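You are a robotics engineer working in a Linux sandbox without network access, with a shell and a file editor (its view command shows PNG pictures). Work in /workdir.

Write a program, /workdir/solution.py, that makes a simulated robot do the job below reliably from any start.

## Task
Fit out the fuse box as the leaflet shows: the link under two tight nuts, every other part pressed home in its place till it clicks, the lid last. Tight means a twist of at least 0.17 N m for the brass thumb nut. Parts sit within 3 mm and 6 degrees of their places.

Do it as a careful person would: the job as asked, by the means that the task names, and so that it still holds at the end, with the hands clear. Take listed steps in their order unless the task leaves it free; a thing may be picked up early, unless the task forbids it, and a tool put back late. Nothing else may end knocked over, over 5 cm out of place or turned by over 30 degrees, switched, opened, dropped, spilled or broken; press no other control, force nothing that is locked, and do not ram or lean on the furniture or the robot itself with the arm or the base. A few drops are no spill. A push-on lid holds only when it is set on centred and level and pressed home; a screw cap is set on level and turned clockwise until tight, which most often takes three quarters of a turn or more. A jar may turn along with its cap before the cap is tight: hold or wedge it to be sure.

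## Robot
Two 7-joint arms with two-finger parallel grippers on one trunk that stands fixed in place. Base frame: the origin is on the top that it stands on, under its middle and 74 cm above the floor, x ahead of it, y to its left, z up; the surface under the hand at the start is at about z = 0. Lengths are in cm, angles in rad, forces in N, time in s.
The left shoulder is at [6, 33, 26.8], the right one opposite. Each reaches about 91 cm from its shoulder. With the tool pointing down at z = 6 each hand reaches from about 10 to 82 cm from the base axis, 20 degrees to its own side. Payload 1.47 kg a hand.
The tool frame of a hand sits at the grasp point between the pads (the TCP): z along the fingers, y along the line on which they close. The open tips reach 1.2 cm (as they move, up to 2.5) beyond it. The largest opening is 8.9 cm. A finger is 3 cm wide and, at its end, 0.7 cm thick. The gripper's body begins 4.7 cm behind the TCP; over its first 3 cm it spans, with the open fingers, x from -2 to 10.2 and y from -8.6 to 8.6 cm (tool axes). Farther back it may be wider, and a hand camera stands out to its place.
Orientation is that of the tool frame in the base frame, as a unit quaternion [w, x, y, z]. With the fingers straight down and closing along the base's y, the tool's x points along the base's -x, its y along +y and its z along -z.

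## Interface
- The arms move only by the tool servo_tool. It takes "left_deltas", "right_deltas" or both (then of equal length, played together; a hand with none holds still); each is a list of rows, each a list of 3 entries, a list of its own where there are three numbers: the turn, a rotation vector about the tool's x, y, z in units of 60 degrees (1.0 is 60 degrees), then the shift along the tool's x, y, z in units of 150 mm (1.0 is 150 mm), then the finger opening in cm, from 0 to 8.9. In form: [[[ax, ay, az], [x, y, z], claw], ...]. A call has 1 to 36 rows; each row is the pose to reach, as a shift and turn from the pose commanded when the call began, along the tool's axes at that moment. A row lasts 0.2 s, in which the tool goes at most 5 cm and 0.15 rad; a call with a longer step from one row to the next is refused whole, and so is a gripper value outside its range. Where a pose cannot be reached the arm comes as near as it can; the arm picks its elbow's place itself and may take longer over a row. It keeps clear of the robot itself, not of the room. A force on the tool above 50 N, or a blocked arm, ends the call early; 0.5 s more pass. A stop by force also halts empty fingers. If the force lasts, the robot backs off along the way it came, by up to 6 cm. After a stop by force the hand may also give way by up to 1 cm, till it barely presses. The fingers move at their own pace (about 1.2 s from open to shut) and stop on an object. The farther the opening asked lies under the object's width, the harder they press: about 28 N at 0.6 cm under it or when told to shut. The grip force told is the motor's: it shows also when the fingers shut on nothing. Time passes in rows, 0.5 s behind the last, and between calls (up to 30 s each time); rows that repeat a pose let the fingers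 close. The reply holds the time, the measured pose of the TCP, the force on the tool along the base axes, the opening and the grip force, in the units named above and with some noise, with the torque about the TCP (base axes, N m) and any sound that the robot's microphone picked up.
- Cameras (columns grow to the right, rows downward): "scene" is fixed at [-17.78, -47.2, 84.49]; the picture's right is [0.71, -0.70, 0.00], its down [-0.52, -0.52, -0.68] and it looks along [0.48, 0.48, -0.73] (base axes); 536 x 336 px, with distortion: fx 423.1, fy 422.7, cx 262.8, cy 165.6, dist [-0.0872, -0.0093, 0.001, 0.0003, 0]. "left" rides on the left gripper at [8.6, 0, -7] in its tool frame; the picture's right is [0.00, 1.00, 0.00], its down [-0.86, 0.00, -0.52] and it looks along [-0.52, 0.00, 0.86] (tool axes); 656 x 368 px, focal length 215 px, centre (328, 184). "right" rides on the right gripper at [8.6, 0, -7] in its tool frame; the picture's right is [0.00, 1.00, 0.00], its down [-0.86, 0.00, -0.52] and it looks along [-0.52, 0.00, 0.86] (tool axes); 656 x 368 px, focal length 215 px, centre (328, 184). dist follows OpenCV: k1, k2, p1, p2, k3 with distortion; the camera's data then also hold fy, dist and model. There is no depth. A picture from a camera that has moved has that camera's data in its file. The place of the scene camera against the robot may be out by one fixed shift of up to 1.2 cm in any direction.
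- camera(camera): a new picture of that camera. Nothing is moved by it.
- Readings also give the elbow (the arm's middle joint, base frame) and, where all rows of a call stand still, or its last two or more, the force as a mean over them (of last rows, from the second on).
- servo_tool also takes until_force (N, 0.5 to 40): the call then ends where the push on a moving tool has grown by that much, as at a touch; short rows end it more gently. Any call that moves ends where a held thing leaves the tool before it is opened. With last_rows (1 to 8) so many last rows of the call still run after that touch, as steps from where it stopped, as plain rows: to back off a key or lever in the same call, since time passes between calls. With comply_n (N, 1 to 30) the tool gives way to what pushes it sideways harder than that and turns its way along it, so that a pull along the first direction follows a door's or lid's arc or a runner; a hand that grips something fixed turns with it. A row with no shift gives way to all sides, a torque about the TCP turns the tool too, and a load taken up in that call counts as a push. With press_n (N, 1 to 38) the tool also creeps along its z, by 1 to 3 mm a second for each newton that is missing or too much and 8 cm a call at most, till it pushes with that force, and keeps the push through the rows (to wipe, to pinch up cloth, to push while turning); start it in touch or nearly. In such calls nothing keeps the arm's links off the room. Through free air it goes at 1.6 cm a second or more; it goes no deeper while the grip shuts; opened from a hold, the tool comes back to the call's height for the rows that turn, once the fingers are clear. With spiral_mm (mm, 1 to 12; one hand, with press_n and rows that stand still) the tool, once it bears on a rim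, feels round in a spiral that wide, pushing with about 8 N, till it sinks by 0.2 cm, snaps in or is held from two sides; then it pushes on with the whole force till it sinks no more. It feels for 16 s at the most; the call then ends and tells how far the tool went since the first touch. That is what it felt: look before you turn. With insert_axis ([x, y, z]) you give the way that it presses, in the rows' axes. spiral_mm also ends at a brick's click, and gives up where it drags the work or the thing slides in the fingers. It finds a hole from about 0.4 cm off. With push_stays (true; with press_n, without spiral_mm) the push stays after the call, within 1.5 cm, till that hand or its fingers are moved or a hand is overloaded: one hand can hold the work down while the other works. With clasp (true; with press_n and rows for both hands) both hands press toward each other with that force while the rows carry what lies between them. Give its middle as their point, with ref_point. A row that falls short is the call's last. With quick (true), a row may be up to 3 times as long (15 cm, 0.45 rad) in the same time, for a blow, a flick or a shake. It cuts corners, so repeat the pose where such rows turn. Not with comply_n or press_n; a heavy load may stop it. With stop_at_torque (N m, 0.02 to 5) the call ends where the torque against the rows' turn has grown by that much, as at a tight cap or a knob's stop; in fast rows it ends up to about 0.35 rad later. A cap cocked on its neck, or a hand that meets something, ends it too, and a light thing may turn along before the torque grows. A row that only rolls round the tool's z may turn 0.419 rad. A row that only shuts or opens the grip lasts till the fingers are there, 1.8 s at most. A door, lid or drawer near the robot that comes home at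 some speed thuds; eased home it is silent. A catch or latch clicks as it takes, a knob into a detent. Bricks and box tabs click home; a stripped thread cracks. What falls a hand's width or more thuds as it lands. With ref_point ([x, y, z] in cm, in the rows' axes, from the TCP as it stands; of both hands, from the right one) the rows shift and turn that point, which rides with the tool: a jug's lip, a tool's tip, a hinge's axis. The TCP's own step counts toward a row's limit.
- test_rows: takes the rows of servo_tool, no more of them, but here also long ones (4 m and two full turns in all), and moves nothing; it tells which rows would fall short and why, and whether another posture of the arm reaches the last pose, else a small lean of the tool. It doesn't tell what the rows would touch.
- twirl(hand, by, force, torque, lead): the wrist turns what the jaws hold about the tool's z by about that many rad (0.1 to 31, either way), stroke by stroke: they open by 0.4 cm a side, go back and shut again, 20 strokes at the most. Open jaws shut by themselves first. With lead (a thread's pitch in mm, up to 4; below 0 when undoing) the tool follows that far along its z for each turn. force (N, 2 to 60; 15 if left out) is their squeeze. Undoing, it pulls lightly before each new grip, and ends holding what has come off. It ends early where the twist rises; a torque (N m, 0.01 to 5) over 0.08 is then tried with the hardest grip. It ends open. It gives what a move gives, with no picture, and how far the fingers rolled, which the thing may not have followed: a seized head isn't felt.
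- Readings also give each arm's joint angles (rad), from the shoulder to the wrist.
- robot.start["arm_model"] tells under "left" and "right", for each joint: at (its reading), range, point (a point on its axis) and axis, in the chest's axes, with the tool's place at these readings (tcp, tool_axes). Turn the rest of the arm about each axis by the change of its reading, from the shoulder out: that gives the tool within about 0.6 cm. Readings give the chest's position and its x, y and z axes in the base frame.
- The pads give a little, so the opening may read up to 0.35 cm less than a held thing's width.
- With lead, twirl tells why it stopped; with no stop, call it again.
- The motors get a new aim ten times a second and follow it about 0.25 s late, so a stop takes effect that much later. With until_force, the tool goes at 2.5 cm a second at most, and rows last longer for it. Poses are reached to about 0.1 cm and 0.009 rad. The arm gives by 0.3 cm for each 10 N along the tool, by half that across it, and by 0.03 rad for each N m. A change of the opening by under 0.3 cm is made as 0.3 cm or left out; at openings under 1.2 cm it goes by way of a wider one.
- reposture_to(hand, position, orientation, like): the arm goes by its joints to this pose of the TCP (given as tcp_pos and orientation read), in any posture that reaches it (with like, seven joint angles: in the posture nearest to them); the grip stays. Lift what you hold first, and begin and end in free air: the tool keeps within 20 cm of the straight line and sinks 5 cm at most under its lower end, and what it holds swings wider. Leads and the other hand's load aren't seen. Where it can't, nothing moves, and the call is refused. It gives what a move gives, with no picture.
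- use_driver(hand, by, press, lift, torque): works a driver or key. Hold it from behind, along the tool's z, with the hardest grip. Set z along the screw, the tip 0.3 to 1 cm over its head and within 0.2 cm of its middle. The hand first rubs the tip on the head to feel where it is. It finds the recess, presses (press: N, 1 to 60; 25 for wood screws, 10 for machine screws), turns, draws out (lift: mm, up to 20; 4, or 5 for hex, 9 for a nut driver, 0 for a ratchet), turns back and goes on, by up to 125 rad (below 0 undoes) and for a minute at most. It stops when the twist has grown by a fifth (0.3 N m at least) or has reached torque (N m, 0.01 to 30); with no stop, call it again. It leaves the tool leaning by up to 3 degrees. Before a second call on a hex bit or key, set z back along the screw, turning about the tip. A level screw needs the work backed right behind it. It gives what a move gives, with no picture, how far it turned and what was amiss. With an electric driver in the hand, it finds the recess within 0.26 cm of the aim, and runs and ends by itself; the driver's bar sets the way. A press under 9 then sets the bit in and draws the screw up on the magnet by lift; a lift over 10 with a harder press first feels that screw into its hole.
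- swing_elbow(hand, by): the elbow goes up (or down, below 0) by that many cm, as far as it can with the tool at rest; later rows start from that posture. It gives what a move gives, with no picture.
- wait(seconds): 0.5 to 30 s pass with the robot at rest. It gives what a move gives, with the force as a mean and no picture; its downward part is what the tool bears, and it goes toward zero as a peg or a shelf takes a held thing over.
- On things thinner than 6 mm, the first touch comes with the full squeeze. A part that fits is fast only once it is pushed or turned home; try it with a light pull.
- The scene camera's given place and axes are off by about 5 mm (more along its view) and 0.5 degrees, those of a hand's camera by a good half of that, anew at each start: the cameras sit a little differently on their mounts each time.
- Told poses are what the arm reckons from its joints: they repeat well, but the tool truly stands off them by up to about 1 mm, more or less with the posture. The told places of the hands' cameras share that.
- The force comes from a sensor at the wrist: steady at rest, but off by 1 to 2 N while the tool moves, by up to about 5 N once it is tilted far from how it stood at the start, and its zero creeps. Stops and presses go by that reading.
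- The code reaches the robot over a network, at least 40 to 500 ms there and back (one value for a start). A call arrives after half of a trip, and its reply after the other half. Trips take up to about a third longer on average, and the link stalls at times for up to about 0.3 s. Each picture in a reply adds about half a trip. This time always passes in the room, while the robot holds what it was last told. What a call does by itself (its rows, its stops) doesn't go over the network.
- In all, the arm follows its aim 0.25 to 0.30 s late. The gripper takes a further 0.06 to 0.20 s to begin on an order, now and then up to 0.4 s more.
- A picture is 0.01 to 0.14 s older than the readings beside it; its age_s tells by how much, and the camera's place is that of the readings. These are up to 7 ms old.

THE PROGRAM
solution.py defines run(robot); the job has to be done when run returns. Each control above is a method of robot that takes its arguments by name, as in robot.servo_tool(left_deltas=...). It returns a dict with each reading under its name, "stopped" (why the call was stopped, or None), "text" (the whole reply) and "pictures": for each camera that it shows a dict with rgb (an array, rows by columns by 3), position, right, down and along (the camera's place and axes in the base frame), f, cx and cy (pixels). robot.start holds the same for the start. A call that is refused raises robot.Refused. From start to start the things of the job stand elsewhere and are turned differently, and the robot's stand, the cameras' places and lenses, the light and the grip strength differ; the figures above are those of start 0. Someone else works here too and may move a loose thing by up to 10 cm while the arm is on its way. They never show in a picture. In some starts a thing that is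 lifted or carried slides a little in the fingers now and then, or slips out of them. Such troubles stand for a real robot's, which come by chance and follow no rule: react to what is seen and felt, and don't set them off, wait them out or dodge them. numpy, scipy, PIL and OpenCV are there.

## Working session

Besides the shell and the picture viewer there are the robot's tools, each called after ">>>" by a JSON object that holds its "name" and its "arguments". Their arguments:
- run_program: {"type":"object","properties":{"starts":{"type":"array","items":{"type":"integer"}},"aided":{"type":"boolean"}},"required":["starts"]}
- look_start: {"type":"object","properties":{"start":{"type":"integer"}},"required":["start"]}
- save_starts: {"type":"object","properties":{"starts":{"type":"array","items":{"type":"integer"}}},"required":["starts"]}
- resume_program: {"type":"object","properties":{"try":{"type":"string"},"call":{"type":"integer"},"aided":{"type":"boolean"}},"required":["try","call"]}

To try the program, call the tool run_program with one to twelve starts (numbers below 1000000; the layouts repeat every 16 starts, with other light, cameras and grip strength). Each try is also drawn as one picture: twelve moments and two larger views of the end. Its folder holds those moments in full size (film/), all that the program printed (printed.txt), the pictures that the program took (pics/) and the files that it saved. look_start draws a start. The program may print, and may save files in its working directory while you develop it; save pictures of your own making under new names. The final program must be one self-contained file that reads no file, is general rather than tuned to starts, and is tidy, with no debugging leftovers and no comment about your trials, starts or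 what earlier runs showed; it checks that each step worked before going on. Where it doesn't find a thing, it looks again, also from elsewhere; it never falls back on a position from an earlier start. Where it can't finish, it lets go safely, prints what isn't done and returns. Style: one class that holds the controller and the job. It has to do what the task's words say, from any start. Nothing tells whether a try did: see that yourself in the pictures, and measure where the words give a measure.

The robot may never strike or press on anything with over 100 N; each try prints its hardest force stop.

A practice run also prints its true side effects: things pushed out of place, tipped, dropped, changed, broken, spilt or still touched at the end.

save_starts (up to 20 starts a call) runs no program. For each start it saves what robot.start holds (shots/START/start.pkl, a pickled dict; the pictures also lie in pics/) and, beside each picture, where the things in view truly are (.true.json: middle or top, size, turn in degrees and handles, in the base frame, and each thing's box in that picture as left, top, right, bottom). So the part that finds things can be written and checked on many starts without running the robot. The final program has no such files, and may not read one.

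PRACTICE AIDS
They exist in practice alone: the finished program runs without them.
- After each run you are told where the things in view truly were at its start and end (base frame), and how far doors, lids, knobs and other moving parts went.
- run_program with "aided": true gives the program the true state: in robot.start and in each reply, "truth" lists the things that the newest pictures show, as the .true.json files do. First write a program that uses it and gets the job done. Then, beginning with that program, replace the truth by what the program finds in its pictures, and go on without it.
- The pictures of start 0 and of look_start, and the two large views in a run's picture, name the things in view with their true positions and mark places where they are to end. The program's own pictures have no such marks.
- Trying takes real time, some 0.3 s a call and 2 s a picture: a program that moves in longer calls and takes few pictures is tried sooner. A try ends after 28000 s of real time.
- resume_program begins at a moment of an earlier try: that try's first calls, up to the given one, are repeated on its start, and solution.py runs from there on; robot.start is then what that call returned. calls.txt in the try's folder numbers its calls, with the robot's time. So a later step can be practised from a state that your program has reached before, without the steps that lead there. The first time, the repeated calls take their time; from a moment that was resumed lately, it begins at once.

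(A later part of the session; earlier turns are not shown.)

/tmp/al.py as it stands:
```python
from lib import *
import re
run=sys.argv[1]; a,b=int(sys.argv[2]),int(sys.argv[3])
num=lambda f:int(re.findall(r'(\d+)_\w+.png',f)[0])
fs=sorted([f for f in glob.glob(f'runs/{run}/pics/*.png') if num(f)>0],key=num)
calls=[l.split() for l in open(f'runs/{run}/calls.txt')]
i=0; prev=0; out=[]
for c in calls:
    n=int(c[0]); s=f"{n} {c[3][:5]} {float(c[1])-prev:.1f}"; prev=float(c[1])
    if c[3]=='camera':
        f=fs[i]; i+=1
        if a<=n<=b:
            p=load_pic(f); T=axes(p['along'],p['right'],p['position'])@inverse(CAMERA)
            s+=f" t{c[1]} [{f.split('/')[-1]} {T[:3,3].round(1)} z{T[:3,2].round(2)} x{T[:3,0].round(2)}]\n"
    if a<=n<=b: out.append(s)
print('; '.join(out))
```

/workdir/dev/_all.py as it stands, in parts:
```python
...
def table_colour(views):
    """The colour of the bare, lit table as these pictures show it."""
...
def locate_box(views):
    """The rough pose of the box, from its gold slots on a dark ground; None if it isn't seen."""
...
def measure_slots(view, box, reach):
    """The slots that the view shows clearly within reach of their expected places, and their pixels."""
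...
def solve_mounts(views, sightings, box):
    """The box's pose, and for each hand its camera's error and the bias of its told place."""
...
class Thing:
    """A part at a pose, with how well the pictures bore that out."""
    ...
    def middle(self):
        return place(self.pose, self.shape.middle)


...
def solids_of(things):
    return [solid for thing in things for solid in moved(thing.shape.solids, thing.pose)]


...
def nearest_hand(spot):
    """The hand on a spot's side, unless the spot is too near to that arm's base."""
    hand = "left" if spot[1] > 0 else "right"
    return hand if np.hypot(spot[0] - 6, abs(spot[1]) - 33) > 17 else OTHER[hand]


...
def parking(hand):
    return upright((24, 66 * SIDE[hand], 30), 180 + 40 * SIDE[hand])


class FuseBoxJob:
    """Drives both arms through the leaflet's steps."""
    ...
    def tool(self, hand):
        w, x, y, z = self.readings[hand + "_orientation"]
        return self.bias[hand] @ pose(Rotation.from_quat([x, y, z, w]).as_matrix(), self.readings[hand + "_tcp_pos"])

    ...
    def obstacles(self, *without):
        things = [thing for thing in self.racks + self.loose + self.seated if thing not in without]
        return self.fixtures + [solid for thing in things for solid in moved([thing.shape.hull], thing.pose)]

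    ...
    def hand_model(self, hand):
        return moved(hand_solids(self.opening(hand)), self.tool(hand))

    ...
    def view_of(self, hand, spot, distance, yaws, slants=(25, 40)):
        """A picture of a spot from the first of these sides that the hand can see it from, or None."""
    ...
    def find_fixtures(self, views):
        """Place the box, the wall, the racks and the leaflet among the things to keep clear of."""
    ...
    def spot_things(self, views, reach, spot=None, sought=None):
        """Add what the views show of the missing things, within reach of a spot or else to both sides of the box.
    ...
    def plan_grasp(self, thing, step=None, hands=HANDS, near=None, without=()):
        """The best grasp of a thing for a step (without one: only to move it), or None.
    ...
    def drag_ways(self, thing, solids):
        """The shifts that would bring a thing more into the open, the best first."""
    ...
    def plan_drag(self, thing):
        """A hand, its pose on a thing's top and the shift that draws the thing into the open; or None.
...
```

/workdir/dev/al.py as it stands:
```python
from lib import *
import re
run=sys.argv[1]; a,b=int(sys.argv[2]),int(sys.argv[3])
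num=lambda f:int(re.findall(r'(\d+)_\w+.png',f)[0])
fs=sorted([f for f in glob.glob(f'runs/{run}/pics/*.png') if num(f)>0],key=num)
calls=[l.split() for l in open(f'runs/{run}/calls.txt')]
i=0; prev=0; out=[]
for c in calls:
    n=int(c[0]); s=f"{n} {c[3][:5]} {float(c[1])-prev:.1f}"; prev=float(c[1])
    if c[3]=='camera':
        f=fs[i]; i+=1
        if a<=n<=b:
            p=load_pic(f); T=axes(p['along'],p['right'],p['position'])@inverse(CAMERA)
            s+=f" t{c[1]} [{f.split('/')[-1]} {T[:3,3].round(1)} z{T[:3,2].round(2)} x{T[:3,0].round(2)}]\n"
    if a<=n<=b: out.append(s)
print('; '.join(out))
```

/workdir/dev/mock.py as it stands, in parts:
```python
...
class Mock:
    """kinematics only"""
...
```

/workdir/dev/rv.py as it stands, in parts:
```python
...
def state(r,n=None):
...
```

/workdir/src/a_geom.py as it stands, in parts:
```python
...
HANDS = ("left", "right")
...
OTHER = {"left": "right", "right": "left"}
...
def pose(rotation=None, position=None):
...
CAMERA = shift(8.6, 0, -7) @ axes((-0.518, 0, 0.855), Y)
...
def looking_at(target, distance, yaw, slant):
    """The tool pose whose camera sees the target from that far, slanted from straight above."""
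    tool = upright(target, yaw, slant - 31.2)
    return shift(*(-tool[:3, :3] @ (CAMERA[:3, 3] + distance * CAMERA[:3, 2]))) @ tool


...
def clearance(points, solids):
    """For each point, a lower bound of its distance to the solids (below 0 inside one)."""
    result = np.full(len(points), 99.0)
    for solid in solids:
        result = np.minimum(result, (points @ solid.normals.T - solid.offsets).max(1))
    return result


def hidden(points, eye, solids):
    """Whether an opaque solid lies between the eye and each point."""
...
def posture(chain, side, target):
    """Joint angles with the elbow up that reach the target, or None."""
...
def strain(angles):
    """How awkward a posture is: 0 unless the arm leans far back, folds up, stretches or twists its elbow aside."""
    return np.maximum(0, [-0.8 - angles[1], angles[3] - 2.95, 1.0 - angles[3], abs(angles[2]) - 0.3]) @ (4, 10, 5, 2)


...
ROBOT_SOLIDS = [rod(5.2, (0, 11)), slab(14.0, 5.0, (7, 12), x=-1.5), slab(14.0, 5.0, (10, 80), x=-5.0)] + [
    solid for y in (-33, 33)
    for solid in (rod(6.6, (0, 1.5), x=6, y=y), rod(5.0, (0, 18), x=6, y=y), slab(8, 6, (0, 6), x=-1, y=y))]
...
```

View /workdir/v/q1.png

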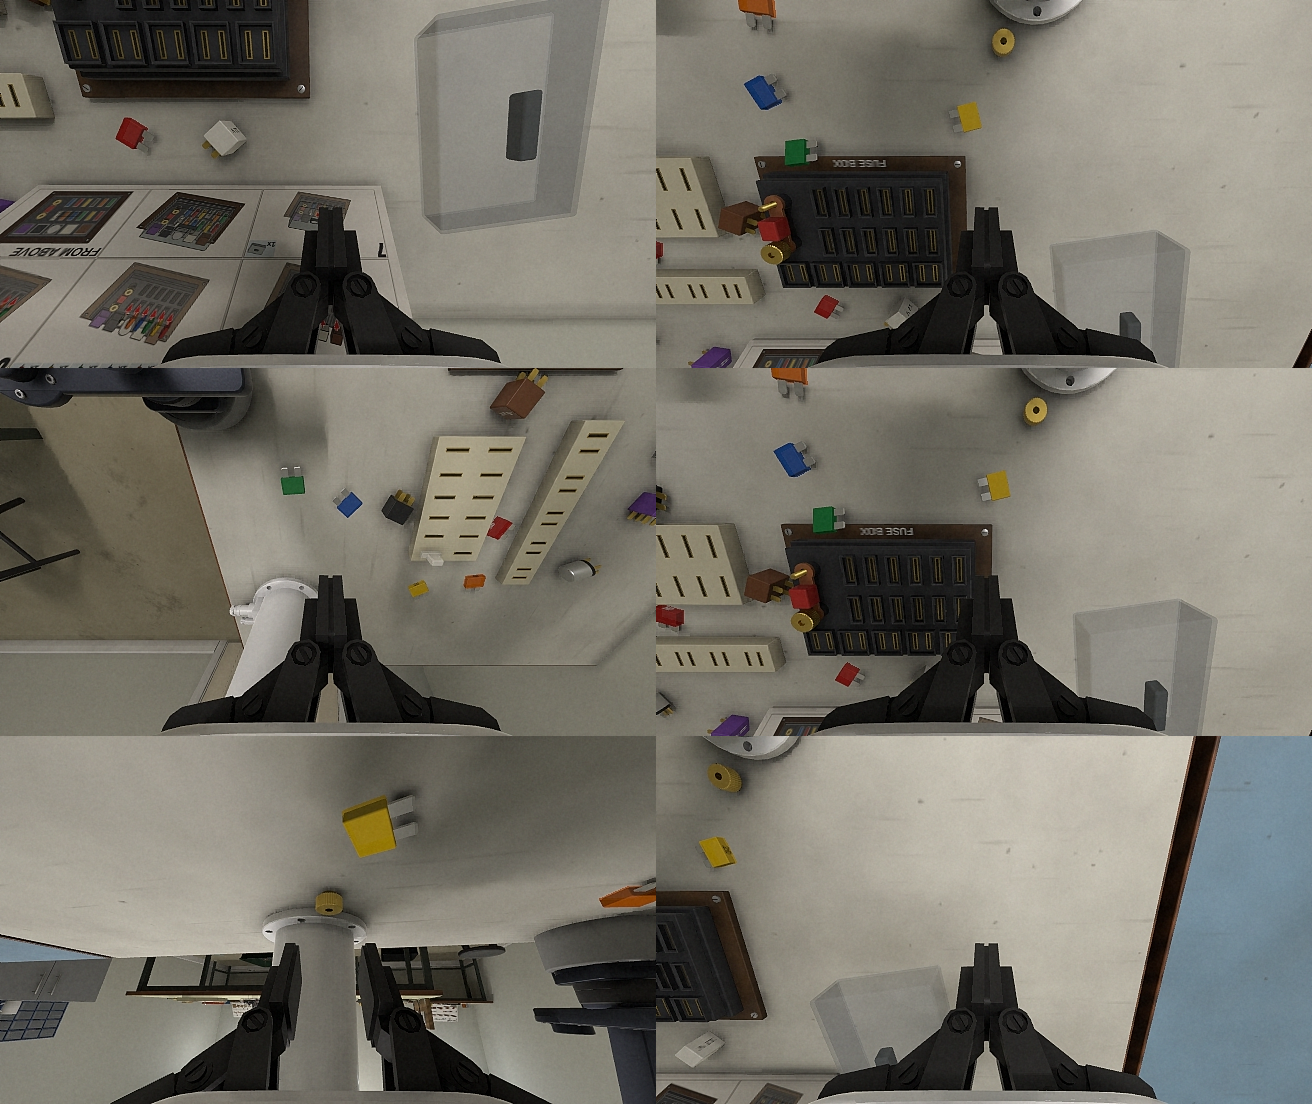

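```bash
cd /workdir && ls -d runs/*_start{3,19,35,51,67,83,99,115,131,147} 2>/dev/null; ls runs/044_start99/*.pkl | head -5; grep -n "nut" runs/044_start99/log.txt | cut -c1-220 | head -30; cat runs/05*_start131/printed.txt runs/047_start115/printed.txt; grep -n "KEEP_OUT\|ROBOT_SOLIDS" src/b_models.py; sed -n '/^def posture/,/^def pieces/p' src/a_geom.py
```

```text
runs/009_start3
runs/010_start3
runs/012_start3
runs/028_start51
runs/031_start67
runs/043_start99
runs/044_start99
runs/045_start3
runs/047_start115
runs/053_start131
runs/058_start147
runs/044_start99/calls.pkl
runs/044_start99/held_0075.pkl
runs/044_start99/held_0592.pkl
runs/044_start99/held_0605.pkl
runs/044_start99/held_0636.pkl
11:[92 t191] review nut nut 0.30 0.34 [32.63 33.03  0.76] [-0.  0. -1.]
12:[92 t191] grasp nut left set 0.25 3.44 [32.63 33.03  3.11] [ 0.  0. -1.]
45:[172 t458] SETBACK the nut lies where it can't be got at
46:[195 t507] spotted [('nut', [14.2, 29.7, 0.8], np.float64(0.28))] missing 0
47:[195 t507] SETBACK the nut lies where it can't be got at
48:[219 t553] spotted [('nut', [14.3, 29.7, 0.8], np.float64(0.23))] missing 0
49:[220 t557] SETBACK the nut lies where it can't be got at
50:[239 t598] spotted [('nut', [14.2, 29.8, 0.8], np.float64(0.28))] missing 0
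51:[239 t598] SETBACK the nut lies where it can't be got at
52:[262 t642] spotted [('nut', [14.3, 29.7, 0.8], np.float64(0.23))] missing 0
53:[263 t648] SETBACK the nut lies where it can't be got at
54:[289 t709] spotted [('nut', [14.3, 29.7, 0.8], np.float64(0.24))] missing 0
55:[289 t709] SETBACK the nut lies where it can't be got at
56:[309 t751] spotted [('nut', [14.3, 29.7, 0.8], np.float64(0.24))] missing 0
57:[310 t755] SETBACK the nut lies where it can't be got at
58:[332 t802] spotted [('nut', [14.2, 29.7, 0.8], np.float64(0.28))] missing 0
59:[332 t802] SETBACK the nut lies where it can't be got at
60:[357 t851] spotted [('nut', [14.3, 29.7, 0.8], np.float64(0.23))] missing 0
61:[358 t855] SETBACK the nut lies where it can't be got at
62:[378 t894] spotted [('nut', [14.2, 29.7, 0.8], np.float64(0.28))] missing 0
63:[378 t894] SETBACK the nut lies where it can't be got at
64:[398 t931] spotted [('nut', [14.3, 29.7, 0.8], np.float64(0.22))] missing 0
65:[399 t936] SETBACK the nut lies where it can't be got at
66:[424 t987] spotted [('nut', [14.3, 29.7, 0.8], np.float64(0.28))] missing 0
67:[424 t987] SETBACK the nut lies where it can't be got at
68:[450 t1035] spotted [('nut', [14.3, 29.7, 0.8], np.float64(0.23))] missing 0
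69:[454 t1042] review nut nut 0.19 0.19 [14.49 29.65  0.76] [-0. -0. -1.]
70:[454 t1042] grasp nut left move 26.37 3.44 [15.69 29.36  3.07] [-0.57  0.14 -0.81]
72:[463 t1061] aside nut [17.3  -4.94  1.39] [-0.5   0.   -0.87] [ 0.27 23.98]
73:[475 t1082] review nut nut 0.07 -0.00 [16.29 -3.46  0.9 ] [ 0.23  0.86 -0.46]
The nut has stopped a stroke at a twist of 0.22 N m.
The nut has stopped a stroke at a twist of 0.22 N m.
All is fitted.
The nut has stopped a stroke at a twist of 0.22 N m.
Setback: the left hand falls short of its place.
Setback: the left hand falls short of its place.
The nut has stopped a stroke at a twist of 0.22 N m.
Setback: the green fuse has left the left hand.
All is fitted.
def posture(chain, side, target):
    """Joint angles with the elbow up that reach the target, or None."""
    wrist = place(target, (0, 0, -22)) - chain.points[0]
    angles = np.array([-side * np.arctan2(wrist[1], wrist[0]), 0.0, 0.0, 1.9, 0.0, 1.2, 0.0])
    roll = forward(chain, angles)[0][:3, :3].T @ target[:3, 0]
    angles[6] = side * -np.arctan2(roll[1], roll[0])
    wrist_only = np.eye(7)[6]
    angles, _ = converge(chain, target, angles, 9 * wrist_only, 0.5)
    angles[6] = np.clip((angles[6] + np.pi) % (2 * np.pi) - np.pi, chain.low[6] + 0.05, chain.high[6] - 0.05)
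    angles, error = converge(chain, target, angles, -0.05 * wrist_only, 0.5)
    return angles if error < 4e-3 else None


def pieces(chain, start, end):
```

```bash
cd /workdir && grep -n "KEEP_OUT =\|ROBOT_SOLIDS =" -A3 src/*.py; grep -n "nut\|drag" runs/045_start3/log.txt | cut -c1-200 | head -20; cat > dev/p7.py <<'E'
from rv import *
j=state('044_start99',172)
nut=[t for t in j.loose if t.kind=='nut']; print([t.middle for t in nut], j.box[:3,3])
step=[s for s in j.todo if s.kind=='nut'][0]
base=nut[0]; j.loose.remove(base)
for dx,dy in [(0,0),(-.2,0),(.2,0),(.4,0),(0,.3),(0,-.3),(-.5,0),(-1,0),(1,0),(0,3),(-1,-2),(-3,-4),(-6,-6)]:
    P=base.pose.copy(); P[:2,3]=(14.2+dx,29.7+dy); t=Thing('nut',P); j.loose.append(t); t0=time.time()
    g=j.plan_grasp(t,step); d=j.plan_drag(t)
    print(P[:2,3], 'grasp', g and (g.hand,g.use,round(g.cost,1),g.tool[:3,2].round(2)), 'drag', d and (d[0],d[1][:3,2].round(2),d[2].round(1)), len(j.drag_ways(t,j.obstacles(t))), f'{time.time()-t0:.0f}s')
    j.loose.remove(t)
E
./py dev/p7.py
```

```text
src/a_geom.py:370:ROBOT_SOLIDS = [rod(5.2, (0, 11)), slab(14.0, 5.0, (7, 12), x=-1.5), slab(14.0, 5.0, (10, 80), x=-5.0)] + [
src/a_geom.py-371-    solid for y in (-33, 33)
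src/a_geom.py-372-    for solid in (rod(6.6, (0, 1.5), x=6, y=y), rod(5.0, (0, 18), x=6, y=y), slab(8, 6, (0, 6), x=-1, y=y))]
src/a_geom.py:373:KEEP_OUT = ROBOT_SOLIDS + [rod(7.0, (3.35, 18), x=7.5, y=y) for y in (-33, 33)]
src/a_geom.py-374-
src/a_geom.py-375-
[array([14.231, 29.745,  0.76 ])] [35.057 13.028  0.027]
[14.2 29.7] grasp ('left', 'move', np.float64(13.2), array([-0.47,  0.36, -0.81])) drag ('left', array([-0.5 ,  0.29, -0.82]), array([-0., -7.,  0.])) 144 2s
[14.  29.7] grasp ('left', 'move', np.float64(14.5), array([-0.47,  0.36, -0.81])) drag ('left', array([-0.5 ,  0.29, -0.82]), array([-0., -7.,  0.])) 143 3s
[14.4 29.7] grasp ('left', 'move', np.float64(12.4), array([-0.47,  0.36, -0.81])) drag None 143 4s
[14.6 29.7] grasp ('left', 'move', np.float64(13.1), array([-0.47,  0.36, -0.81])) drag ('left', array([-0.5 ,  0.29, -0.82]), array([-0., -7.,  0.])) 141 2s
[14.2 30. ] grasp ('left', 'move', np.float64(14.5), array([-0.47,  0.36, -0.81])) drag ('left', array([-0.5 ,  0.29, -0.82]), array([-0., -7.,  0.])) 145 3s
[14.2 29.4] grasp ('left', 'move', np.float64(12.4), array([-0.47,  0.36, -0.81])) drag ('left', array([-0.5 ,  0.29, -0.82]), array([-0., -7.,  0.])) 140 2s
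[13.7 29.7] grasp ('left', 'move', np.float64(16.4), array([-0.47,  0.36, -0.81])) drag None 143 4s
[13.2 29.7] grasp None drag None 143 3s
[15.2 29.7] grasp ('left', 'move', np.float64(10.6), array([-0.58,  0.08, -0.81])) drag ('right', array([-0.5 ,  0.29, -0.82]), array([-0., -7.,  0.])) 135 2s
[14.2 32.7] grasp None drag None 148 4s
[13.2 27.7] grasp ('left', 'move', np.float64(11.3), array([-0.47,  0.36, -0.81])) drag None 142 4s
[11.2 25.7] grasp ('left', 'move', np.float64(10.8), array([-0.36,  0.47, -0.81])) drag ('left', array([-0.29,  0.5 , -0.82]), array([ 3.5, -6.1,  0. ])) 141 2s
[ 8.2 23.7] grasp ('left', 'move', np.float64(9.3), array([-0.22,  0.54, -0.81])) drag ('left', array([ 0.  ,  0.57, -0.82]), array([ 1.8, -6.8,  0. ])) 139 3s
```

```bash
cd /workdir && cat > dev/p8.py <<'E'
from rv import *
from mock import Mock
import re
run=sys.argv[1]
num=lambda f:int(re.findall(r'(\d+)_\w+.png',f)[0])
fs=sorted([f for f in glob.glob(f'runs/{run}/pics/*.png') if num(f)>0],key=num)
j=FuseBoxJob(Mock(3)); j.note=lambda *a:print(*a); j.dump=lambda *a:0; j.save=lambda:0
def V(f,op=8.9):
    h='left' if 'left' in f else 'right'
    v=view_of(f,h,op); v.frame=j.bias[h]@v.told@j.mount[h]
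    if j.white[h] is None: j.white[h]=table_colour([v])
    v.white=j.white[h]; return v
vs=[V(f) for f in fs[:2]]; j.box=locate_box(vs); j.find_fixtures(vs)
cal=[V(f) for f in fs[2:14]]
for reach in (1.12,.48):
    j.box,j.mount,j.bias,miss=solve_mounts(cal,[measure_slots(v,j.box,reach) for v in cal],j.box)
print(j.box[:3,3],miss)
n=int(sys.argv[2])
vs=[V(f) for f in fs[2:14:2]+fs[14:n]]
for f,v in zip(fs[2:14:2]+fs[14:n],vs): print(f[-14:],v.tool[:3,3].round(0),end='; ')
j.find_fixtures(vs); j.spot_things(vs,55)
for t in j.loose: print(t.kind,t.middle.round(1),t.pose[2,:3].round(2),round(t.merit,2))
step=[s for s in j.todo if s.kind=='nut'][0]
def show(t):
    g=j.plan_grasp(t,step); d=j.plan_drag(t)
    print(t.middle,t.pose[2,:3],t.merit, 'grasp', g and (g.hand,g.use,round(g.cost,1),g.tool[:3,2].round(2)), 'drag', d and (d[0],d[1][:3,2].round(2),d[2].round(1)))
for t in j.loose:
    if t.kind=='nut': show(t)
j.loose=[t for t in j.loose if t.kind!='nut' or t.middle[0]>20]
for a,b in [(225,246),(249,274),(279,300),(303,328),(331,351)]:
    vs=[V(f,0.0 if 'left' in f else 8.9) for f in fs if a<=num(f)<=b]; n0=len(j.loose)
    d=j.spot_things(vs,30+25*1.15,sought='nut')
    for t in j.loose[n0:]: show(t)
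    print('doubtful',[(t.middle,t.merit) for t in d]); j.loose=j.loose[:n0]
E
./py dev/al.py 058_start147 1 75 | grep -o '[0-9]* camer[^]]*\]' | awk '{printf "%s %s %s %s %s %s | ", $1,$5,$6,$7,$8,$9} NR%4==0{print ""}'; ./py dev/p8.py 058_start147 24
```

```text
3 [003_left.png [29. 19.9 27.3]  | 5 [005_right.png [ 28.9 -20. 27.3] | 8 [009_left.png [33.1 13.1 20.4]  | 10 [011_left.png [35.5 13.2 12. ] | 
12 [014_left.png [35.3 13.3 12. ] | 14 [016_left.png [35.1 13.2 11.9]  | 16 [019_left.png [35.3 12.6 12.8]  | 18 [021_left.png [33.2 13.1 15.4]  | 
22 [027_right.png [33. 13.1 20.3]  | 24 [029_right.png [35.3 13.3 11.9]  | 26 [032_right.png [35.2 13.1 11.8]  | 28 [034_right.png [35. 13.2 11.8]  | 
30 [037_right.png [35.2 13.8 12.7]  | 32 [039_right.png [33.1 13.2 15.4]  | 34 [042_right.png [ 50.4 -25. 20.8] | 36 [044_right.png [ 27.4 -25. 20.8] | 
40 [050_left.png [47.7 -0. 20.9]  | 42 [052_left.png [27.7 0. 20.8]  | 44 [055_left.png [12.2 1.4 20.8]  | 46 [057_left.png [50.8 26. 20.8]  | 
48 [060_left.png [27.7 25.9 20.9]  | 50 [063_left.png [47.7 51. 20.8]  | 52 [065_left.png [27.9 50.9 20.8]  | 54 [068_left.png [12.2 49.4 20.8]  | 
60 [076_right.png [13.4 16.2 12.7]  | 65 [082_right.png [17.9 20.4 9.6]  | [35.073 13.004  0.013] 0.05696526016691905
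s/009_left.png [33. 13. 20.]; s/014_left.png [35. 13. 12.]; s/019_left.png [35. 13. 13.]; /027_right.png [33. 13. 20.]; /032_right.png [35. 13. 12.]; /037_right.png [35. 14. 13.]; /042_right.png [ 50. -25.  21.]; /044_right.png [ 27. -25.  21.]; s/050_left.png [48. -0. 21.]; s/052_left.png [28.  0. 21.]; s/055_left.png [12.  1. 21.]; s/057_left.png [51. 26. 21.]; s/060_left.png [28. 26. 21.]; s/063_left.png [48. 51. 21.]; s/065_left.png [28. 51. 21.]; s/068_left.png [12. 49. 21.]; spotted 20 missing 0
green fuse [25.4  6.7  0.9] [-0.41  0.91 -0.02] 0.42
blue fuse [18.8  3.8  0.4] [ 0.  1. -0.] 0.4
red fuse [48.2  5.3  0.4] [ 0.  1. -0.] 0.35
green fuse [  8.7 -10.8   0.4] [-0.  1.  0.] 0.35
blue fuse [ 15.9 -13.6   0.4] [0. 1. 0.] 0.34
orange fuse [11.1  4.8  0.4] [0. 1. 0.] 0.31
yellow fuse [21.7 25.5  0.4] [-0.  1. -0.] 0.31
red fuse [ 38.9 -17.7   0.4] [0. 1. 0.] 0.3
brown relay [33.7 -1.6  1.4] [-0.  1.  0.] 0.29
orange fuse [ 38.3 -27.9   0.4] [0. 1. 0.] 0.27
nut [14.2 29.7  0.5] [-0.    0.07 -1.  ] 0.27
nut [32.6 32.9  0.8] [-0.  0. -1.] 0.25
link [14.7 21.2  0.8] [ 0.  0. -1.] 0.24
yellow fuse [ 29.3 -29.5   0.4] [-0.  1. -0.] 0.22
lid [46.9 45.2  3.3] [-0.  0. -1.] 0.2
black relay [ 22.9 -13.9   1.4] [0. 1. 0.] 0.26
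puller [ 28.5 -21.    2.6] [-0.  0. -1.] 0.26
white relay [48.6 15.7  1.4] [-0.  1. -0.] 0.24
purple relay [ 57.4 -14.4   1.4] [-0.  1. -0.] 0.21
flasher [ 53.4 -24.3   1.4] [0.1 1.  0. ] 0.2
[14.162 29.705  0.467] [-0.002  0.065 -0.998] 0.2672208082742217 grasp None drag ('left', array([-0.5 ,  0.29, -0.82]), array([ 1.3, -4.8,  0. ]))
[32.636 32.912  0.76 ] [-0.  0. -1.] 0.2524697167303026 grasp ('left', 'set', np.float64(0.3), array([-0.,  0., -1.])) drag None
spotted [('nut', [35.5, 5.6, 5.6], np.float64(0.26))] missing 0
[35.482  5.579  5.579] [-0.015  0.039 -0.999] 0.2634437117881217 grasp ('left', 'set', np.float64(0.5), array([-0.03,  0.03, -1.  ])) drag ('left', array([ 0.,  0., -1.]), array([3.9, 2.2, 0. ]))
doubtful []
spotted [('nut', [14.2, 29.8, 0.4], np.float64(0.22))] missing 0
[14.211 29.808  0.432] [ 0.021 -0.022 -1.   ] 0.22294462696818923 grasp None drag None
doubtful []
spotted [('nut', [35.5, 5.6, 5.5], np.float64(0.3))] missing 0
[35.455  5.627  5.513] [ 0.038 -0.003 -0.999] 0.30210074344499344 grasp ('left', 'set', np.float64(0.5), array([ 0.  , -0.04, -1.  ])) drag ('left', array([ 0.,  0., -1.]), array([4.3, 1.2, 0. ]))
doubtful []
spotted [('nut', [14.2, 29.8, 0.5], np.float64(0.22))] missing 0
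[14.225 29.757  0.457] [ 0.03   0.004 -1.   ] 0.21765482866063654 grasp None drag None
doubtful []
spotted [('nut', [35.5, 5.5, 5.6], np.float64(0.26))] missing 0
[35.469  5.546  5.576] [-0.034  0.001 -0.999] 0.25659428477540747 grasp ('left', 'set', np.float64(0.5), array([-0.03,  0.02, -1.  ])) drag ('left', array([ 0.,  0., -1.]), array([4.3, 1.2, 0. ]))
doubtful []
```

```bash
cd /workdir && sed -n '95,425p' src/d_fit.py
```

```text
        model, result = self.model, []
        faces, edges = model.faces, model.edges
        for view, screens in zip(self.views, self.screens):
            eye = place(inverse(frame), view.frame[:3, 3])
            face_weights = faces[:, 6] * (unit(eye - faces[:, :3]) * faces[:, 3:6]).sum(1) * (self.layers >= 0)
            rays = unit(eye - edges[:, :3])
            facing = ((rays * edges[:, 6:9]).sum(1) > 0) * 1 + ((rays * edges[:, 9:12]).sum(1) > 0)
            across = np.cross(rays, edges[:, 3:6]) @ frame[:3, :3].T @ view.frame[:3, :3]
            edge_weights = (EDGE_WEIGHT * edges[:, 12] * np.linalg.norm(across, axis=1)
                            * ((facing == 1) + 0.6 * (facing == 2) * edges[:, 13]))
            ways = np.round(np.arctan2(across[:, 1], across[:, 0]) / np.pi * EDGE_WAYS).astype(int) % EDGE_WAYS
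            weights = np.r_[face_weights, edge_weights]
            keep = weights > 1e-3
            points = np.vstack([faces[:, :3], edges[:, :3]])[keep]
            layers, weights = np.r_[self.layers, ways][keep], weights[keep]
            world = place(frame, points)
            keep = ~hidden(points, eye, model.solids) & ~hidden(world, view.frame[:3, 3], screens)
            result.append((world[keep], layers[keep], weights[keep] * min(1.2, 17 / np.linalg.norm(eye))))
        return result

    def scores(self, samples, motions):
        """The score of the samples after each of a stack of rigid motions; those under the table count against it."""
        total = np.zeros(len(motions))
        for view, stack, (points, layers, weights) in zip(self.views, self.stacks, samples):
            if len(points):
                height = len(view.open)
                frames = (inverse(view.frame) @ motions).astype(np.float32)
                local = frames[:, :3, :3] @ points.T.astype(np.float32) + frames[:, :3, 3:]
                scale = np.float32(view.focal) / np.maximum(local[:, 2], 0.5)
                columns, rows = (local[:, i] * scale + np.float32(view.centre[i]) for i in (0, 1))
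                columns[(rows < 0) | (rows > height - 1)] = -9
                rows += (layers * height).astype(np.float32)
                sunk = np.maximum(-0.1 - motions[:, 2, :3] @ points.T - motions[:, 2, 3:], 0)
                total += (cv2.remap(stack, columns, rows, cv2.INTER_LINEAR) - 4 * sunk) @ weights
        return total

    def score(self, frame):
        return self.scores(self.samples(frame), np.eye(4)[None])[0]

    def merits(self, frame):
        """How well the views bear out a pose: the mean strength of its edges, and its share of right colours."""
        edges, length, agreed, area = 0.0, 0.0, 0.0, 0.0
        for view, stack, (points, layers, weights) in zip(self.views, self.stacks, self.samples(frame)):
            if len(points):
                pixels = project(view, points)[None]
                weights = weights * lookup(view.open, pixels)[0]
                on_edge = layers < EDGE_WAYS
                edges += (weights * on_edge) @ lookup(stack, pixels + np.outer(layers, (0, len(view.open))))[0]
                length += weights @ on_edge
                area += weights @ ~on_edge
                for i, name in enumerate(self.names):
                    fits = np.minimum(3 * likely(view, name) / likely(view, "any"), 1)
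                    agreed += (weights * (layers == EDGE_WAYS + i)) @ lookup(fits, pixels)[0]
        return edges / max(length, 30), agreed / max(area, 2)

    def motions(self, frame, changes):
        """Shifts and turns about the model's middle, as a stack of poses."""
        middle = place(frame, self.model.middle)
        result = np.tile(np.eye(4), (len(changes), 1, 1))
        result[:, :3, :3] = Rotation.from_rotvec(changes[:, 3:]).as_matrix()
        result[:, :3, 3] = middle - result[:, :3, :3] @ middle + changes[:, :3]
        return result

    def scan(self, frame, shifts):
        """The best of some shifts of a pose, with its score."""
        motions = self.motions(frame, np.column_stack([shifts, np.zeros_like(shifts)]))
        samples = self.samples(frame)
        scores = np.concatenate([self.scores(samples, motions[i:i + 200]) for i in range(0, len(motions), 200)])
        return scores.max(), motions[scores.argmax()] @ frame

    def refine(self, frame, freedom, rounds=2):
        """Climb to the best pose nearby; the rows of freedom are the steps (shift and turn) to explore."""
        freedom = np.array(freedom, float)
        for _ in range(rounds):
            samples = self.samples(frame)
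            mean, spread = np.zeros(len(freedom)), np.eye(len(freedom))
            for _ in range(6):
                tries = self.rng.multivariate_normal(mean, spread, 16 * len(freedom), method="cholesky")
                scores = self.scores(samples, self.motions(frame, tries @ freedom))
                best = tries[np.argsort(-scores)[:len(tries) // 6]]
                spread = 0.7 * (best - mean).T @ (best - mean) / len(best) + 0.2 * spread
                mean = best.mean(0)
            frame = self.motions(frame, (mean @ freedom)[None])[0] @ frame
            freedom = freedom * 0.45
        return self.score(frame), frame

    def sweep(self, frame, reach, yaws, step=0.5):
        """The best pose of a thing that stands on the table, within reach (along x and y) of a guess."""
        shifts = level_grid(np.eye(4), *reach, step).reshape(-1, 3)
        turns = self.motions(frame, np.outer(np.radians(yaws), np.eye(6)[5]))
        found = sorted((self.scan(motion @ frame, shifts) for motion in turns), key=first, reverse=True)
        freedom = np.diag([step, step, 0, 0, 0, 2 * step / self.model.size.max()])[[0, 1, 5]]
        return max((self.refine(frame, freedom, 3) for _, frame in found[:3]), key=first)

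    def search(self, spot, reach=0.9, keep=5):
        """The best pose about a spot among all the ways in which the thing may rest."""
        steps = np.arange(-reach, reach + 0.01, 0.3)
        shifts = np.array(list(itertools.product(steps, steps, (-0.5, 0, 0.5, 1.0))))
        found = [self.scan(shift(*spot) @ rest @ shift(*-self.model.middle), shifts) for rest in rests(self.model)]
        found = [self.refine(frame, FREE, 2) for _, frame in sorted(found, key=first, reverse=True)[:keep]]
        return max((self.refine(frame, FREE, 3) for _, frame in sorted(found, key=first, reverse=True)[:2]), key=first)


def rests(model):
    """Turns of a thing that lies, rests on its edge, stands, or stands on its head."""
    lying = [turn(Y, 90) @ turn(Z, 90 + roll) for roll in model.rolls] + [turn(Y, 90 - lean) for lean in model.leans]
    return ([turn(Z, yaw) @ way for way in lying for yaw in range(0, 360, 20)]
            + [turn(Z, yaw) @ way for way in (DOWN, np.eye(4)) for yaw in range(0, 180, 20)])


FREE = np.diag([0.25, 0.25, 0.25, 0.14, 0.14, 0.14])
ON_TABLE = FREE[[0, 1, 5]]
NUT_OVER = shift(z=1.12) @ turn(X, 180)


class Thing:
    """A part at a pose, with how well the pictures bore that out."""

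    def __init__(self, kind, frame, merit=1.0):
        self.kind, self.shape, self.pose, self.merit = kind, SHAPES[kind], frame, merit
        self.reviewed = False

    @property
    def middle(self):
        return place(self.pose, self.shape.middle)


class Held(Thing):
    """A part in a hand, posed in the tool's frame; use tells what the grip is good for: set, pass or move."""

    def __init__(self, kind, frame, width, use):
        super().__init__(kind, frame)
        self.width, self.use, self.setbacks = width, use, 0


class Rack:
    """A rack at a pose; it stands loose on the table."""

    def __init__(self, model, frame):
        self.shape, self.pose = model, frame

    def distance(self, spot):
        """How far a spot lies beside the rack (below 0 over it)."""
        return clearance(place(inverse(self.pose), spot)[None] * (1, 1, 0), [self.shape.hull])[0]

    def follow(self, views, known):
        """Take over the pose that close views show, if they clearly show that the rack has been nudged."""
        fitter = Fitter(self.shape, views, known, self.pose[:3, 3])
        score, frame = fitter.refine(self.pose, ON_TABLE * (1.2, 1.2, 0, 0, 0, 0.15), 3)
        if score > 1.2 * max(0.0, fitter.score(self.pose)) + 60:
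            self.pose = frame


def sees(view, spot, solids):
    in_picture = lookup(view.open, project(view, spot)[None, None])[0, 0] > 0.5
    return in_picture and not hidden(spot[None], view.frame[:3, 3], solids)[0]


def nearest_views(views, spot, solids, count):
    """Indices of the views that show a spot best."""
    def cost(i):
        local = place(inverse(views[i].frame), spot)
        return np.linalg.norm(local) * (1 + np.abs(local[:2]).max() / max(local[2], 1) / 3)

    return sorted((i for i, view in enumerate(views) if sees(view, spot, solids)), key=cost)[:count]


def surface(grid, solids):
    """The grid, raised onto the low things that stand on the table."""
    flat = grid.reshape(-1, 3).copy()
    for solid in solids:
        top = solid.corners[:, 2].max()
        if top < 6.55:
            inside = clearance(flat * (1, 1, 0) + (0, 0, top - 0.02), [solid]) < 0
            flat[inside, 2] = np.maximum(flat[inside, 2], top)
    return flat.reshape(grid.shape)


def peaks(image, count):
    """Indices of the strongest blobs of about a part's size."""
    image = cv2.GaussianBlur(image, (0, 0), 2.0) - cv2.GaussianBlur(image, (0, 0), 8.0)
    rows, columns = np.nonzero((image >= cv2.dilate(image, np.ones((9, 9)))) & (image > 0.03))
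    return [(rows[i], columns[i]) for i in np.argsort(-image[rows, columns])[:count]]


def levelled(model, frame, floor=0.0):
    """The nearest pose in which a thing rests flat on a level floor."""
    up = frame[2, :3]
    if model.round and abs(up[2]) < 0.7:
        face, depth = unit(up * (1, 1, 0)), model.size[0] / 2
    else:
        axis = np.abs(up).argmax()
        face, depth = np.eye(3)[axis] * np.sign(up[axis]), model.size[axis] / 2
    normal, middle = frame[:3, :3] @ face, place(frame, model.middle)
    righting = turn(unit(np.cross(normal, Z)), np.degrees(np.arccos(min(normal[2], 1))))
    return shift(middle[0], middle[1], floor + depth) @ righting @ pose(frame[:3, :3]) @ shift(*-model.middle)


def settle(fitter, frame, known):
    """The pose made level if the thing seems to rest flat on the table or a known solid, else as it is."""
    model = fitter.model
    level = levelled(model, frame, surface(place(frame, model.middle) * (1, 1, 0), known)[2])
    distance, angle = gap(level @ shift(*model.middle), frame @ shift(*model.middle))
    if distance > 0.3 or angle > 11:
        return frame
    freedom = [*ON_TABLE, *([np.r_[0, 0, 0, level[:3, 2] * 0.2]] if model.round else [])]
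    score, level = fitter.refine(level, np.array(freedom) * 0.5)
    return level if score > 0.88 * fitter.score(frame) else frame


def examine_lid(views, known, spot, grounds, guesses):
    """The lid as the views show it about a spot: standing on the table, or else wherever its handle is."""
    fitter, handle = (Fitter(model, views, known, spot, grounds) for model in (SHAPES["lid"], HANDLE))
    _, frame = fitter.sweep(shift(spot[0], spot[1], fitter.model.size[2]) @ DOWN, (2, 2), range(0, 180, 6))
    standing = Thing("lid", frame, np.prod(fitter.merits(frame)))
    if standing.merit > 0.15:
        return standing
    layers = [level_grid(shift(z=height), 2.7, 2.7, 0.27).reshape(-1, 3) for height in np.arange(-4.4, 3, 0.55)]
    found = [handle.scan(shift(*spot[:2], 11) @ turn(Z, yaw) @ DOWN, np.vstack(layers)) for yaw in range(0, 180, 6)]
    guesses = [*guesses, *(frame for _, frame in sorted(found, key=first)[-4:])]
    _, frame = max((handle.refine(frame, FREE * scale, 3) for frame in guesses for scale in (0.4, 1.2)), key=first)
    merit, lever = handle.merits(frame)[0], place(frame, fitter.model.middle) - place(frame, HANDLE.middle)
    pivots = np.array([np.r_[np.cross(way, lever), way] for way in np.eye(3) * 0.04])
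    _, frame = max((fitter.refine(frame, pivots * scale, 4) for scale in (0.5, 1, 2)), key=first)
    perched = Thing("lid", frame, min(merit, 1.5 * fitter.merits(frame)[0]) * (frame[2, 2] < -0.7))
    return max(standing, perched, key=lambda thing: thing.merit)


def examine(kind, views, known, spot, grounds=None, reach=0.9, guesses=()):
    """The thing of that kind as the views show it about a spot."""
    if kind == "lid":
        return examine_lid(views, known, spot, grounds, guesses)
    fitter = Fitter(SHAPES[kind], views, known, spot, grounds)
    found = [fitter.search(spot, reach)]
    found += [fitter.refine(guess, FREE * scale, 3) for guess in guesses for scale in (0.3, 0.7)]
    frame = max(found, key=first)[1]
    if kind == "nut" and frame[2, 2] > 0.7:
        frame = fitter.refine(frame @ NUT_OVER, FREE * 0.3)[1]
    frame = settle(fitter, frame, known)
    return Thing(kind, frame, np.prod(fitter.merits(frame)))


def shows_collar(views, frame):
    """Whether a standing nut is upside down: its plain top is evenly shaded, the side with the collar isn't."""
    ring = level_grid(np.eye(4), 0.95, 0.95, 0.06).reshape(-1, 3)
    ring = ring[np.abs(np.linalg.norm(ring, axis=1) - 0.725) < 0.205]
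    plane, ripples = ring + Z, []
    for view in views:
        shade = np.log(cv2.GaussianBlur(tone(view).sum(2), (0, 0), 0.6) + 0.05)
        shade = lookup(shade, project(view, place(frame, ring))[None])[0]
        ripples.append(np.std(shade - plane @ np.linalg.lstsq(plane, shade, rcond=None)[0]))
    return min(ripples) > 0.034


def examine_rack(kind, rack, views, known):
    """The things of that kind that may stand in a rack's slots, by what the views show."""
    model, result = SHAPES[kind], []
    for x, y in rack.shape.places:
        frame = rack.pose @ shift(x, y, 1.05 - model.size[2])
        spot = place(frame, model.middle)
        chosen = [views[i] for i in nearest_views(views, spot, known, 4)]
        if len(chosen) > 1:
            fitter = Fitter(model, chosen, known, spot)
            _, frame = fitter.refine(frame, np.diag([0.2, 0.15, 0.1, 0, 0, 0.04])[[0, 1, 2, 5]])
            result.append(Thing(kind, frame, (1.5 if kind in PALE else 1.0) * np.prod(fitter.merits(frame))))
    return result


def solids_of(things):
    return [solid for thing in things for solid in moved(thing.shape.solids, thing.pose)]


def stray_edges(view, known):
    """For each pixel, the strength of an edge that belongs to none of the known solids."""
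    bare = np.ones_like(view.open)
    paint(bare, view, known, 0.0, grow=3)
    return 4 * np.maximum(np.max(edge_maps(view), axis=0) - 0.1, 0) * bare


def detect(views, known, racks, wanted, grid, placed, mistakes, sought=None):
    """The things of the wanted kinds that the views show over a grid, besides those placed or seen by mistake.

    For the sought kind more spots are tried, and if it isn't clearly seen, the best doubtful fit is given.
    """
    found, doubtful, wanted = [], [], list(wanted)
    ground_grid = surface(grid, known) + 0.9 * Z

    def is_new(thing):
        taken = (found + [other for other in placed if other.kind == thing.kind or thing.kind in PALE]
                 + [other for other in mistakes if other.kind == thing.kind])
        return thing.kind in wanted and all(np.linalg.norm(thing.middle - other.middle) > 1.6 for other in taken)

    for attempt in range(4):
        solids = known + solids_of(found)
        grounds = [explained(view, solids) for view in views]
        candidates = []
        for kind in sorted(set(wanted) - set(() if attempt else PALE)):
            spots = grid + (6, 10, 8, 12)[attempt] * Z if kind == "lid" else ground_grid
            clues = [(sum(np.maximum(support(view, mark, ground), 0) for mark in SHAPES[kind].marks)
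                      for view, ground in zip(views, grounds))]
            clues += [(stray_edges(view, solids) for view in views)] if kind in PALE else []
            tries = wanted.count(kind) + attempt + 1 + 4 * (kind == sought and attempt == 1)
            for index in (index for images in clues for index in peaks(mosaic(views, spots, images), tries)):
                chosen = nearest_views(views, spots[index], known, 4)
                if len(chosen) > 1:
                    candidates.append(examine(kind, [views[i] for i in chosen], solids, spots[index],
                                              [grounds[i] for i in chosen], 2.1 if kind in PALE else 0.9))
            for rack in racks if attempt == 1 else ():
                candidates += examine_rack(kind, rack, views, solids) if kind.endswith(rack.shape.kinds) else []
        count = len(found)
        for thing in sorted(candidates, key=lambda thing: -thing.merit):
            if thing.merit > FAIR and is_new(thing):
                found.append(thing)
                wanted.remove(thing.kind)
        doubtful += [thing for thing in candidates if thing.kind == sought and thing.merit > FAINT]
        if not wanted or attempt and len(found) == count:
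            break
    if not any(thing.kind == sought for thing in found):
        found += sorted(filter(is_new, doubtful), key=lambda thing: thing.merit)[-1:]
    return found


def locate_fixture(model, guess, views, known, reach):
    """The pose of a rack or the leaflet, which stand near their usual places."""
    points = place(guess, model.edges[:, :3])
    shown = [lookup(view.open, project(view, points)[None])[0]
             @ (1 / np.linalg.norm(points - view.frame[:3, 3], axis=1)) for view in views]
    fitter = Fitter(model, [views[i] for i in np.argsort(shown)[-5:]], known, place(guess, model.middle))
    return fitter.sweep(guess, reach, range(-15, 16, 3), 0.7)[1]
```

```bash
cd /workdir && cat > dev/p9.py <<'E'
from rv import *
j=state('044_start99',172)
j.note=lambda *a:0
for h in HANDS:
    j.robot.set(h,parking(h),j.posture(h,parking(h)))
j.readings=j.robot.r; j.bias={h:np.eye(4) for h in HANDS}
def feasible(hand,spot,distance,yaws,slants=(25,40)):
    screens = j.fixtures + solids_of(j.racks) + ROBOT_SOLIDS + j.hand_model(OTHER[hand])
    screens = [s for s in screens if clearance(spot[None], [s])[0] > 0]
    out=[]
    for farther,slant,yaw in itertools.product((0,7),slants,yaws):
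        T=looking_at(spot,distance+farther,yaw,slant)
        if not hidden(spot[None],(T@CAMERA)[:3,3],screens)[0]:
            a=j.reach(hand,T)
            if a is not None and strain(a)<3: out.append((farther,slant,yaw))
    return out
for spot in [(14.2,29.7,.8),(14.2,33,.8),(11,25,.8),(8,23,.8),(14,38,.8),(18,30,.8),(10,42,.8)]:
    spot=np.array(spot)
    for h in HANDS:
        print(spot,h,nearest_hand(spot)==h,feasible(h,spot,18,range(0,360,45),(25,40,55)))
E
./py dev/p9.py; sed -n '/^def looking_at/,/^def /p' src/*.py; grep -n '"nut"' src/b_models.py; sed -n '/^def nut/,/^def /p' src/b_models.py
```

```text
[14.2 29.7  0.8] left False [(0, 55, 135), (0, 55, 180), (7, 40, 135), (7, 40, 180), (7, 55, 90), (7, 55, 135), (7, 55, 180), (7, 55, 225)]
[14.2 29.7  0.8] right True [(7, 55, 135), (7, 55, 180)]
[14.2 33.   0.8] left False [(0, 55, 180), (7, 40, 135), (7, 40, 180), (7, 40, 225), (7, 55, 90), (7, 55, 135), (7, 55, 180), (7, 55, 225), (7, 55, 270)]
[14.2 33.   0.8] right True [(7, 55, 135), (7, 55, 180)]
[11.  25.   0.8] left False [(0, 55, 90), (0, 55, 135), (7, 40, 90), (7, 40, 135), (7, 40, 180), (7, 55, 45), (7, 55, 90), (7, 55, 135), (7, 55, 180)]
[11.  25.   0.8] right True [(7, 55, 135), (7, 55, 180)]
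[ 8.  23.   0.8] left False [(0, 55, 45), (0, 55, 90), (0, 55, 135), (7, 40, 45), (7, 40, 90), (7, 40, 135), (7, 55, 0), (7, 55, 45), (7, 55, 90), (7, 55, 135), (7, 55, 180)]
[ 8.  23.   0.8] right True [(7, 55, 135)]
[14.  38.   0.8] left False [(0, 55, 180), (0, 55, 225), (0, 55, 270), (7, 40, 180), (7, 40, 225), (7, 40, 270), (7, 55, 135), (7, 55, 180), (7, 55, 225), (7, 55, 270), (7, 55, 315)]
[14.  38.   0.8] right True []
[18.  30.   0.8] left False [(0, 55, 90), (0, 55, 135), (0, 55, 180), (0, 55, 225), (7, 40, 90), (7, 40, 135), (7, 40, 180), (7, 40, 225), (7, 55, 90), (7, 55, 135), (7, 55, 180), (7, 55, 225), (7, 55, 270)]
[18.  30.   0.8] right True [(0, 55, 135), (0, 55, 180), (7, 55, 90), (7, 55, 135), (7, 55, 180)]
[10.  42.   0.8] left False [(0, 55, 225), (0, 55, 270), (0, 55, 315), (7, 40, 180), (7, 40, 225), (7, 40, 270), (7, 55, 180), (7, 55, 225), (7, 55, 270), (7, 55, 315)]
[10.  42.   0.8] right True []
def looking_at(target, distance, yaw, slant):
    """The tool pose whose camera sees the target from that far, slanted from straight above."""
    tool = upright(target, yaw, slant - 31.2)
    return shift(*(-tool[:3, :3] @ (CAMERA[:3, 3] + distance * CAMERA[:3, 2]))) @ tool


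# --------------------------------------------------------------------------------- solids

def prism(outline, z_range, material=None, smooth=False):
69:    "nut": part([rod(1.12, (0, 1.12), "gold"), rod(0.66, (1.11, 1.5), "gold"), rod(0.3, (-0.01, 1.51))],
76:STANDING = ("link", "nut", "lid")
96:    [Step("nut", *stud, 4.9) for stud in STUDS],
```

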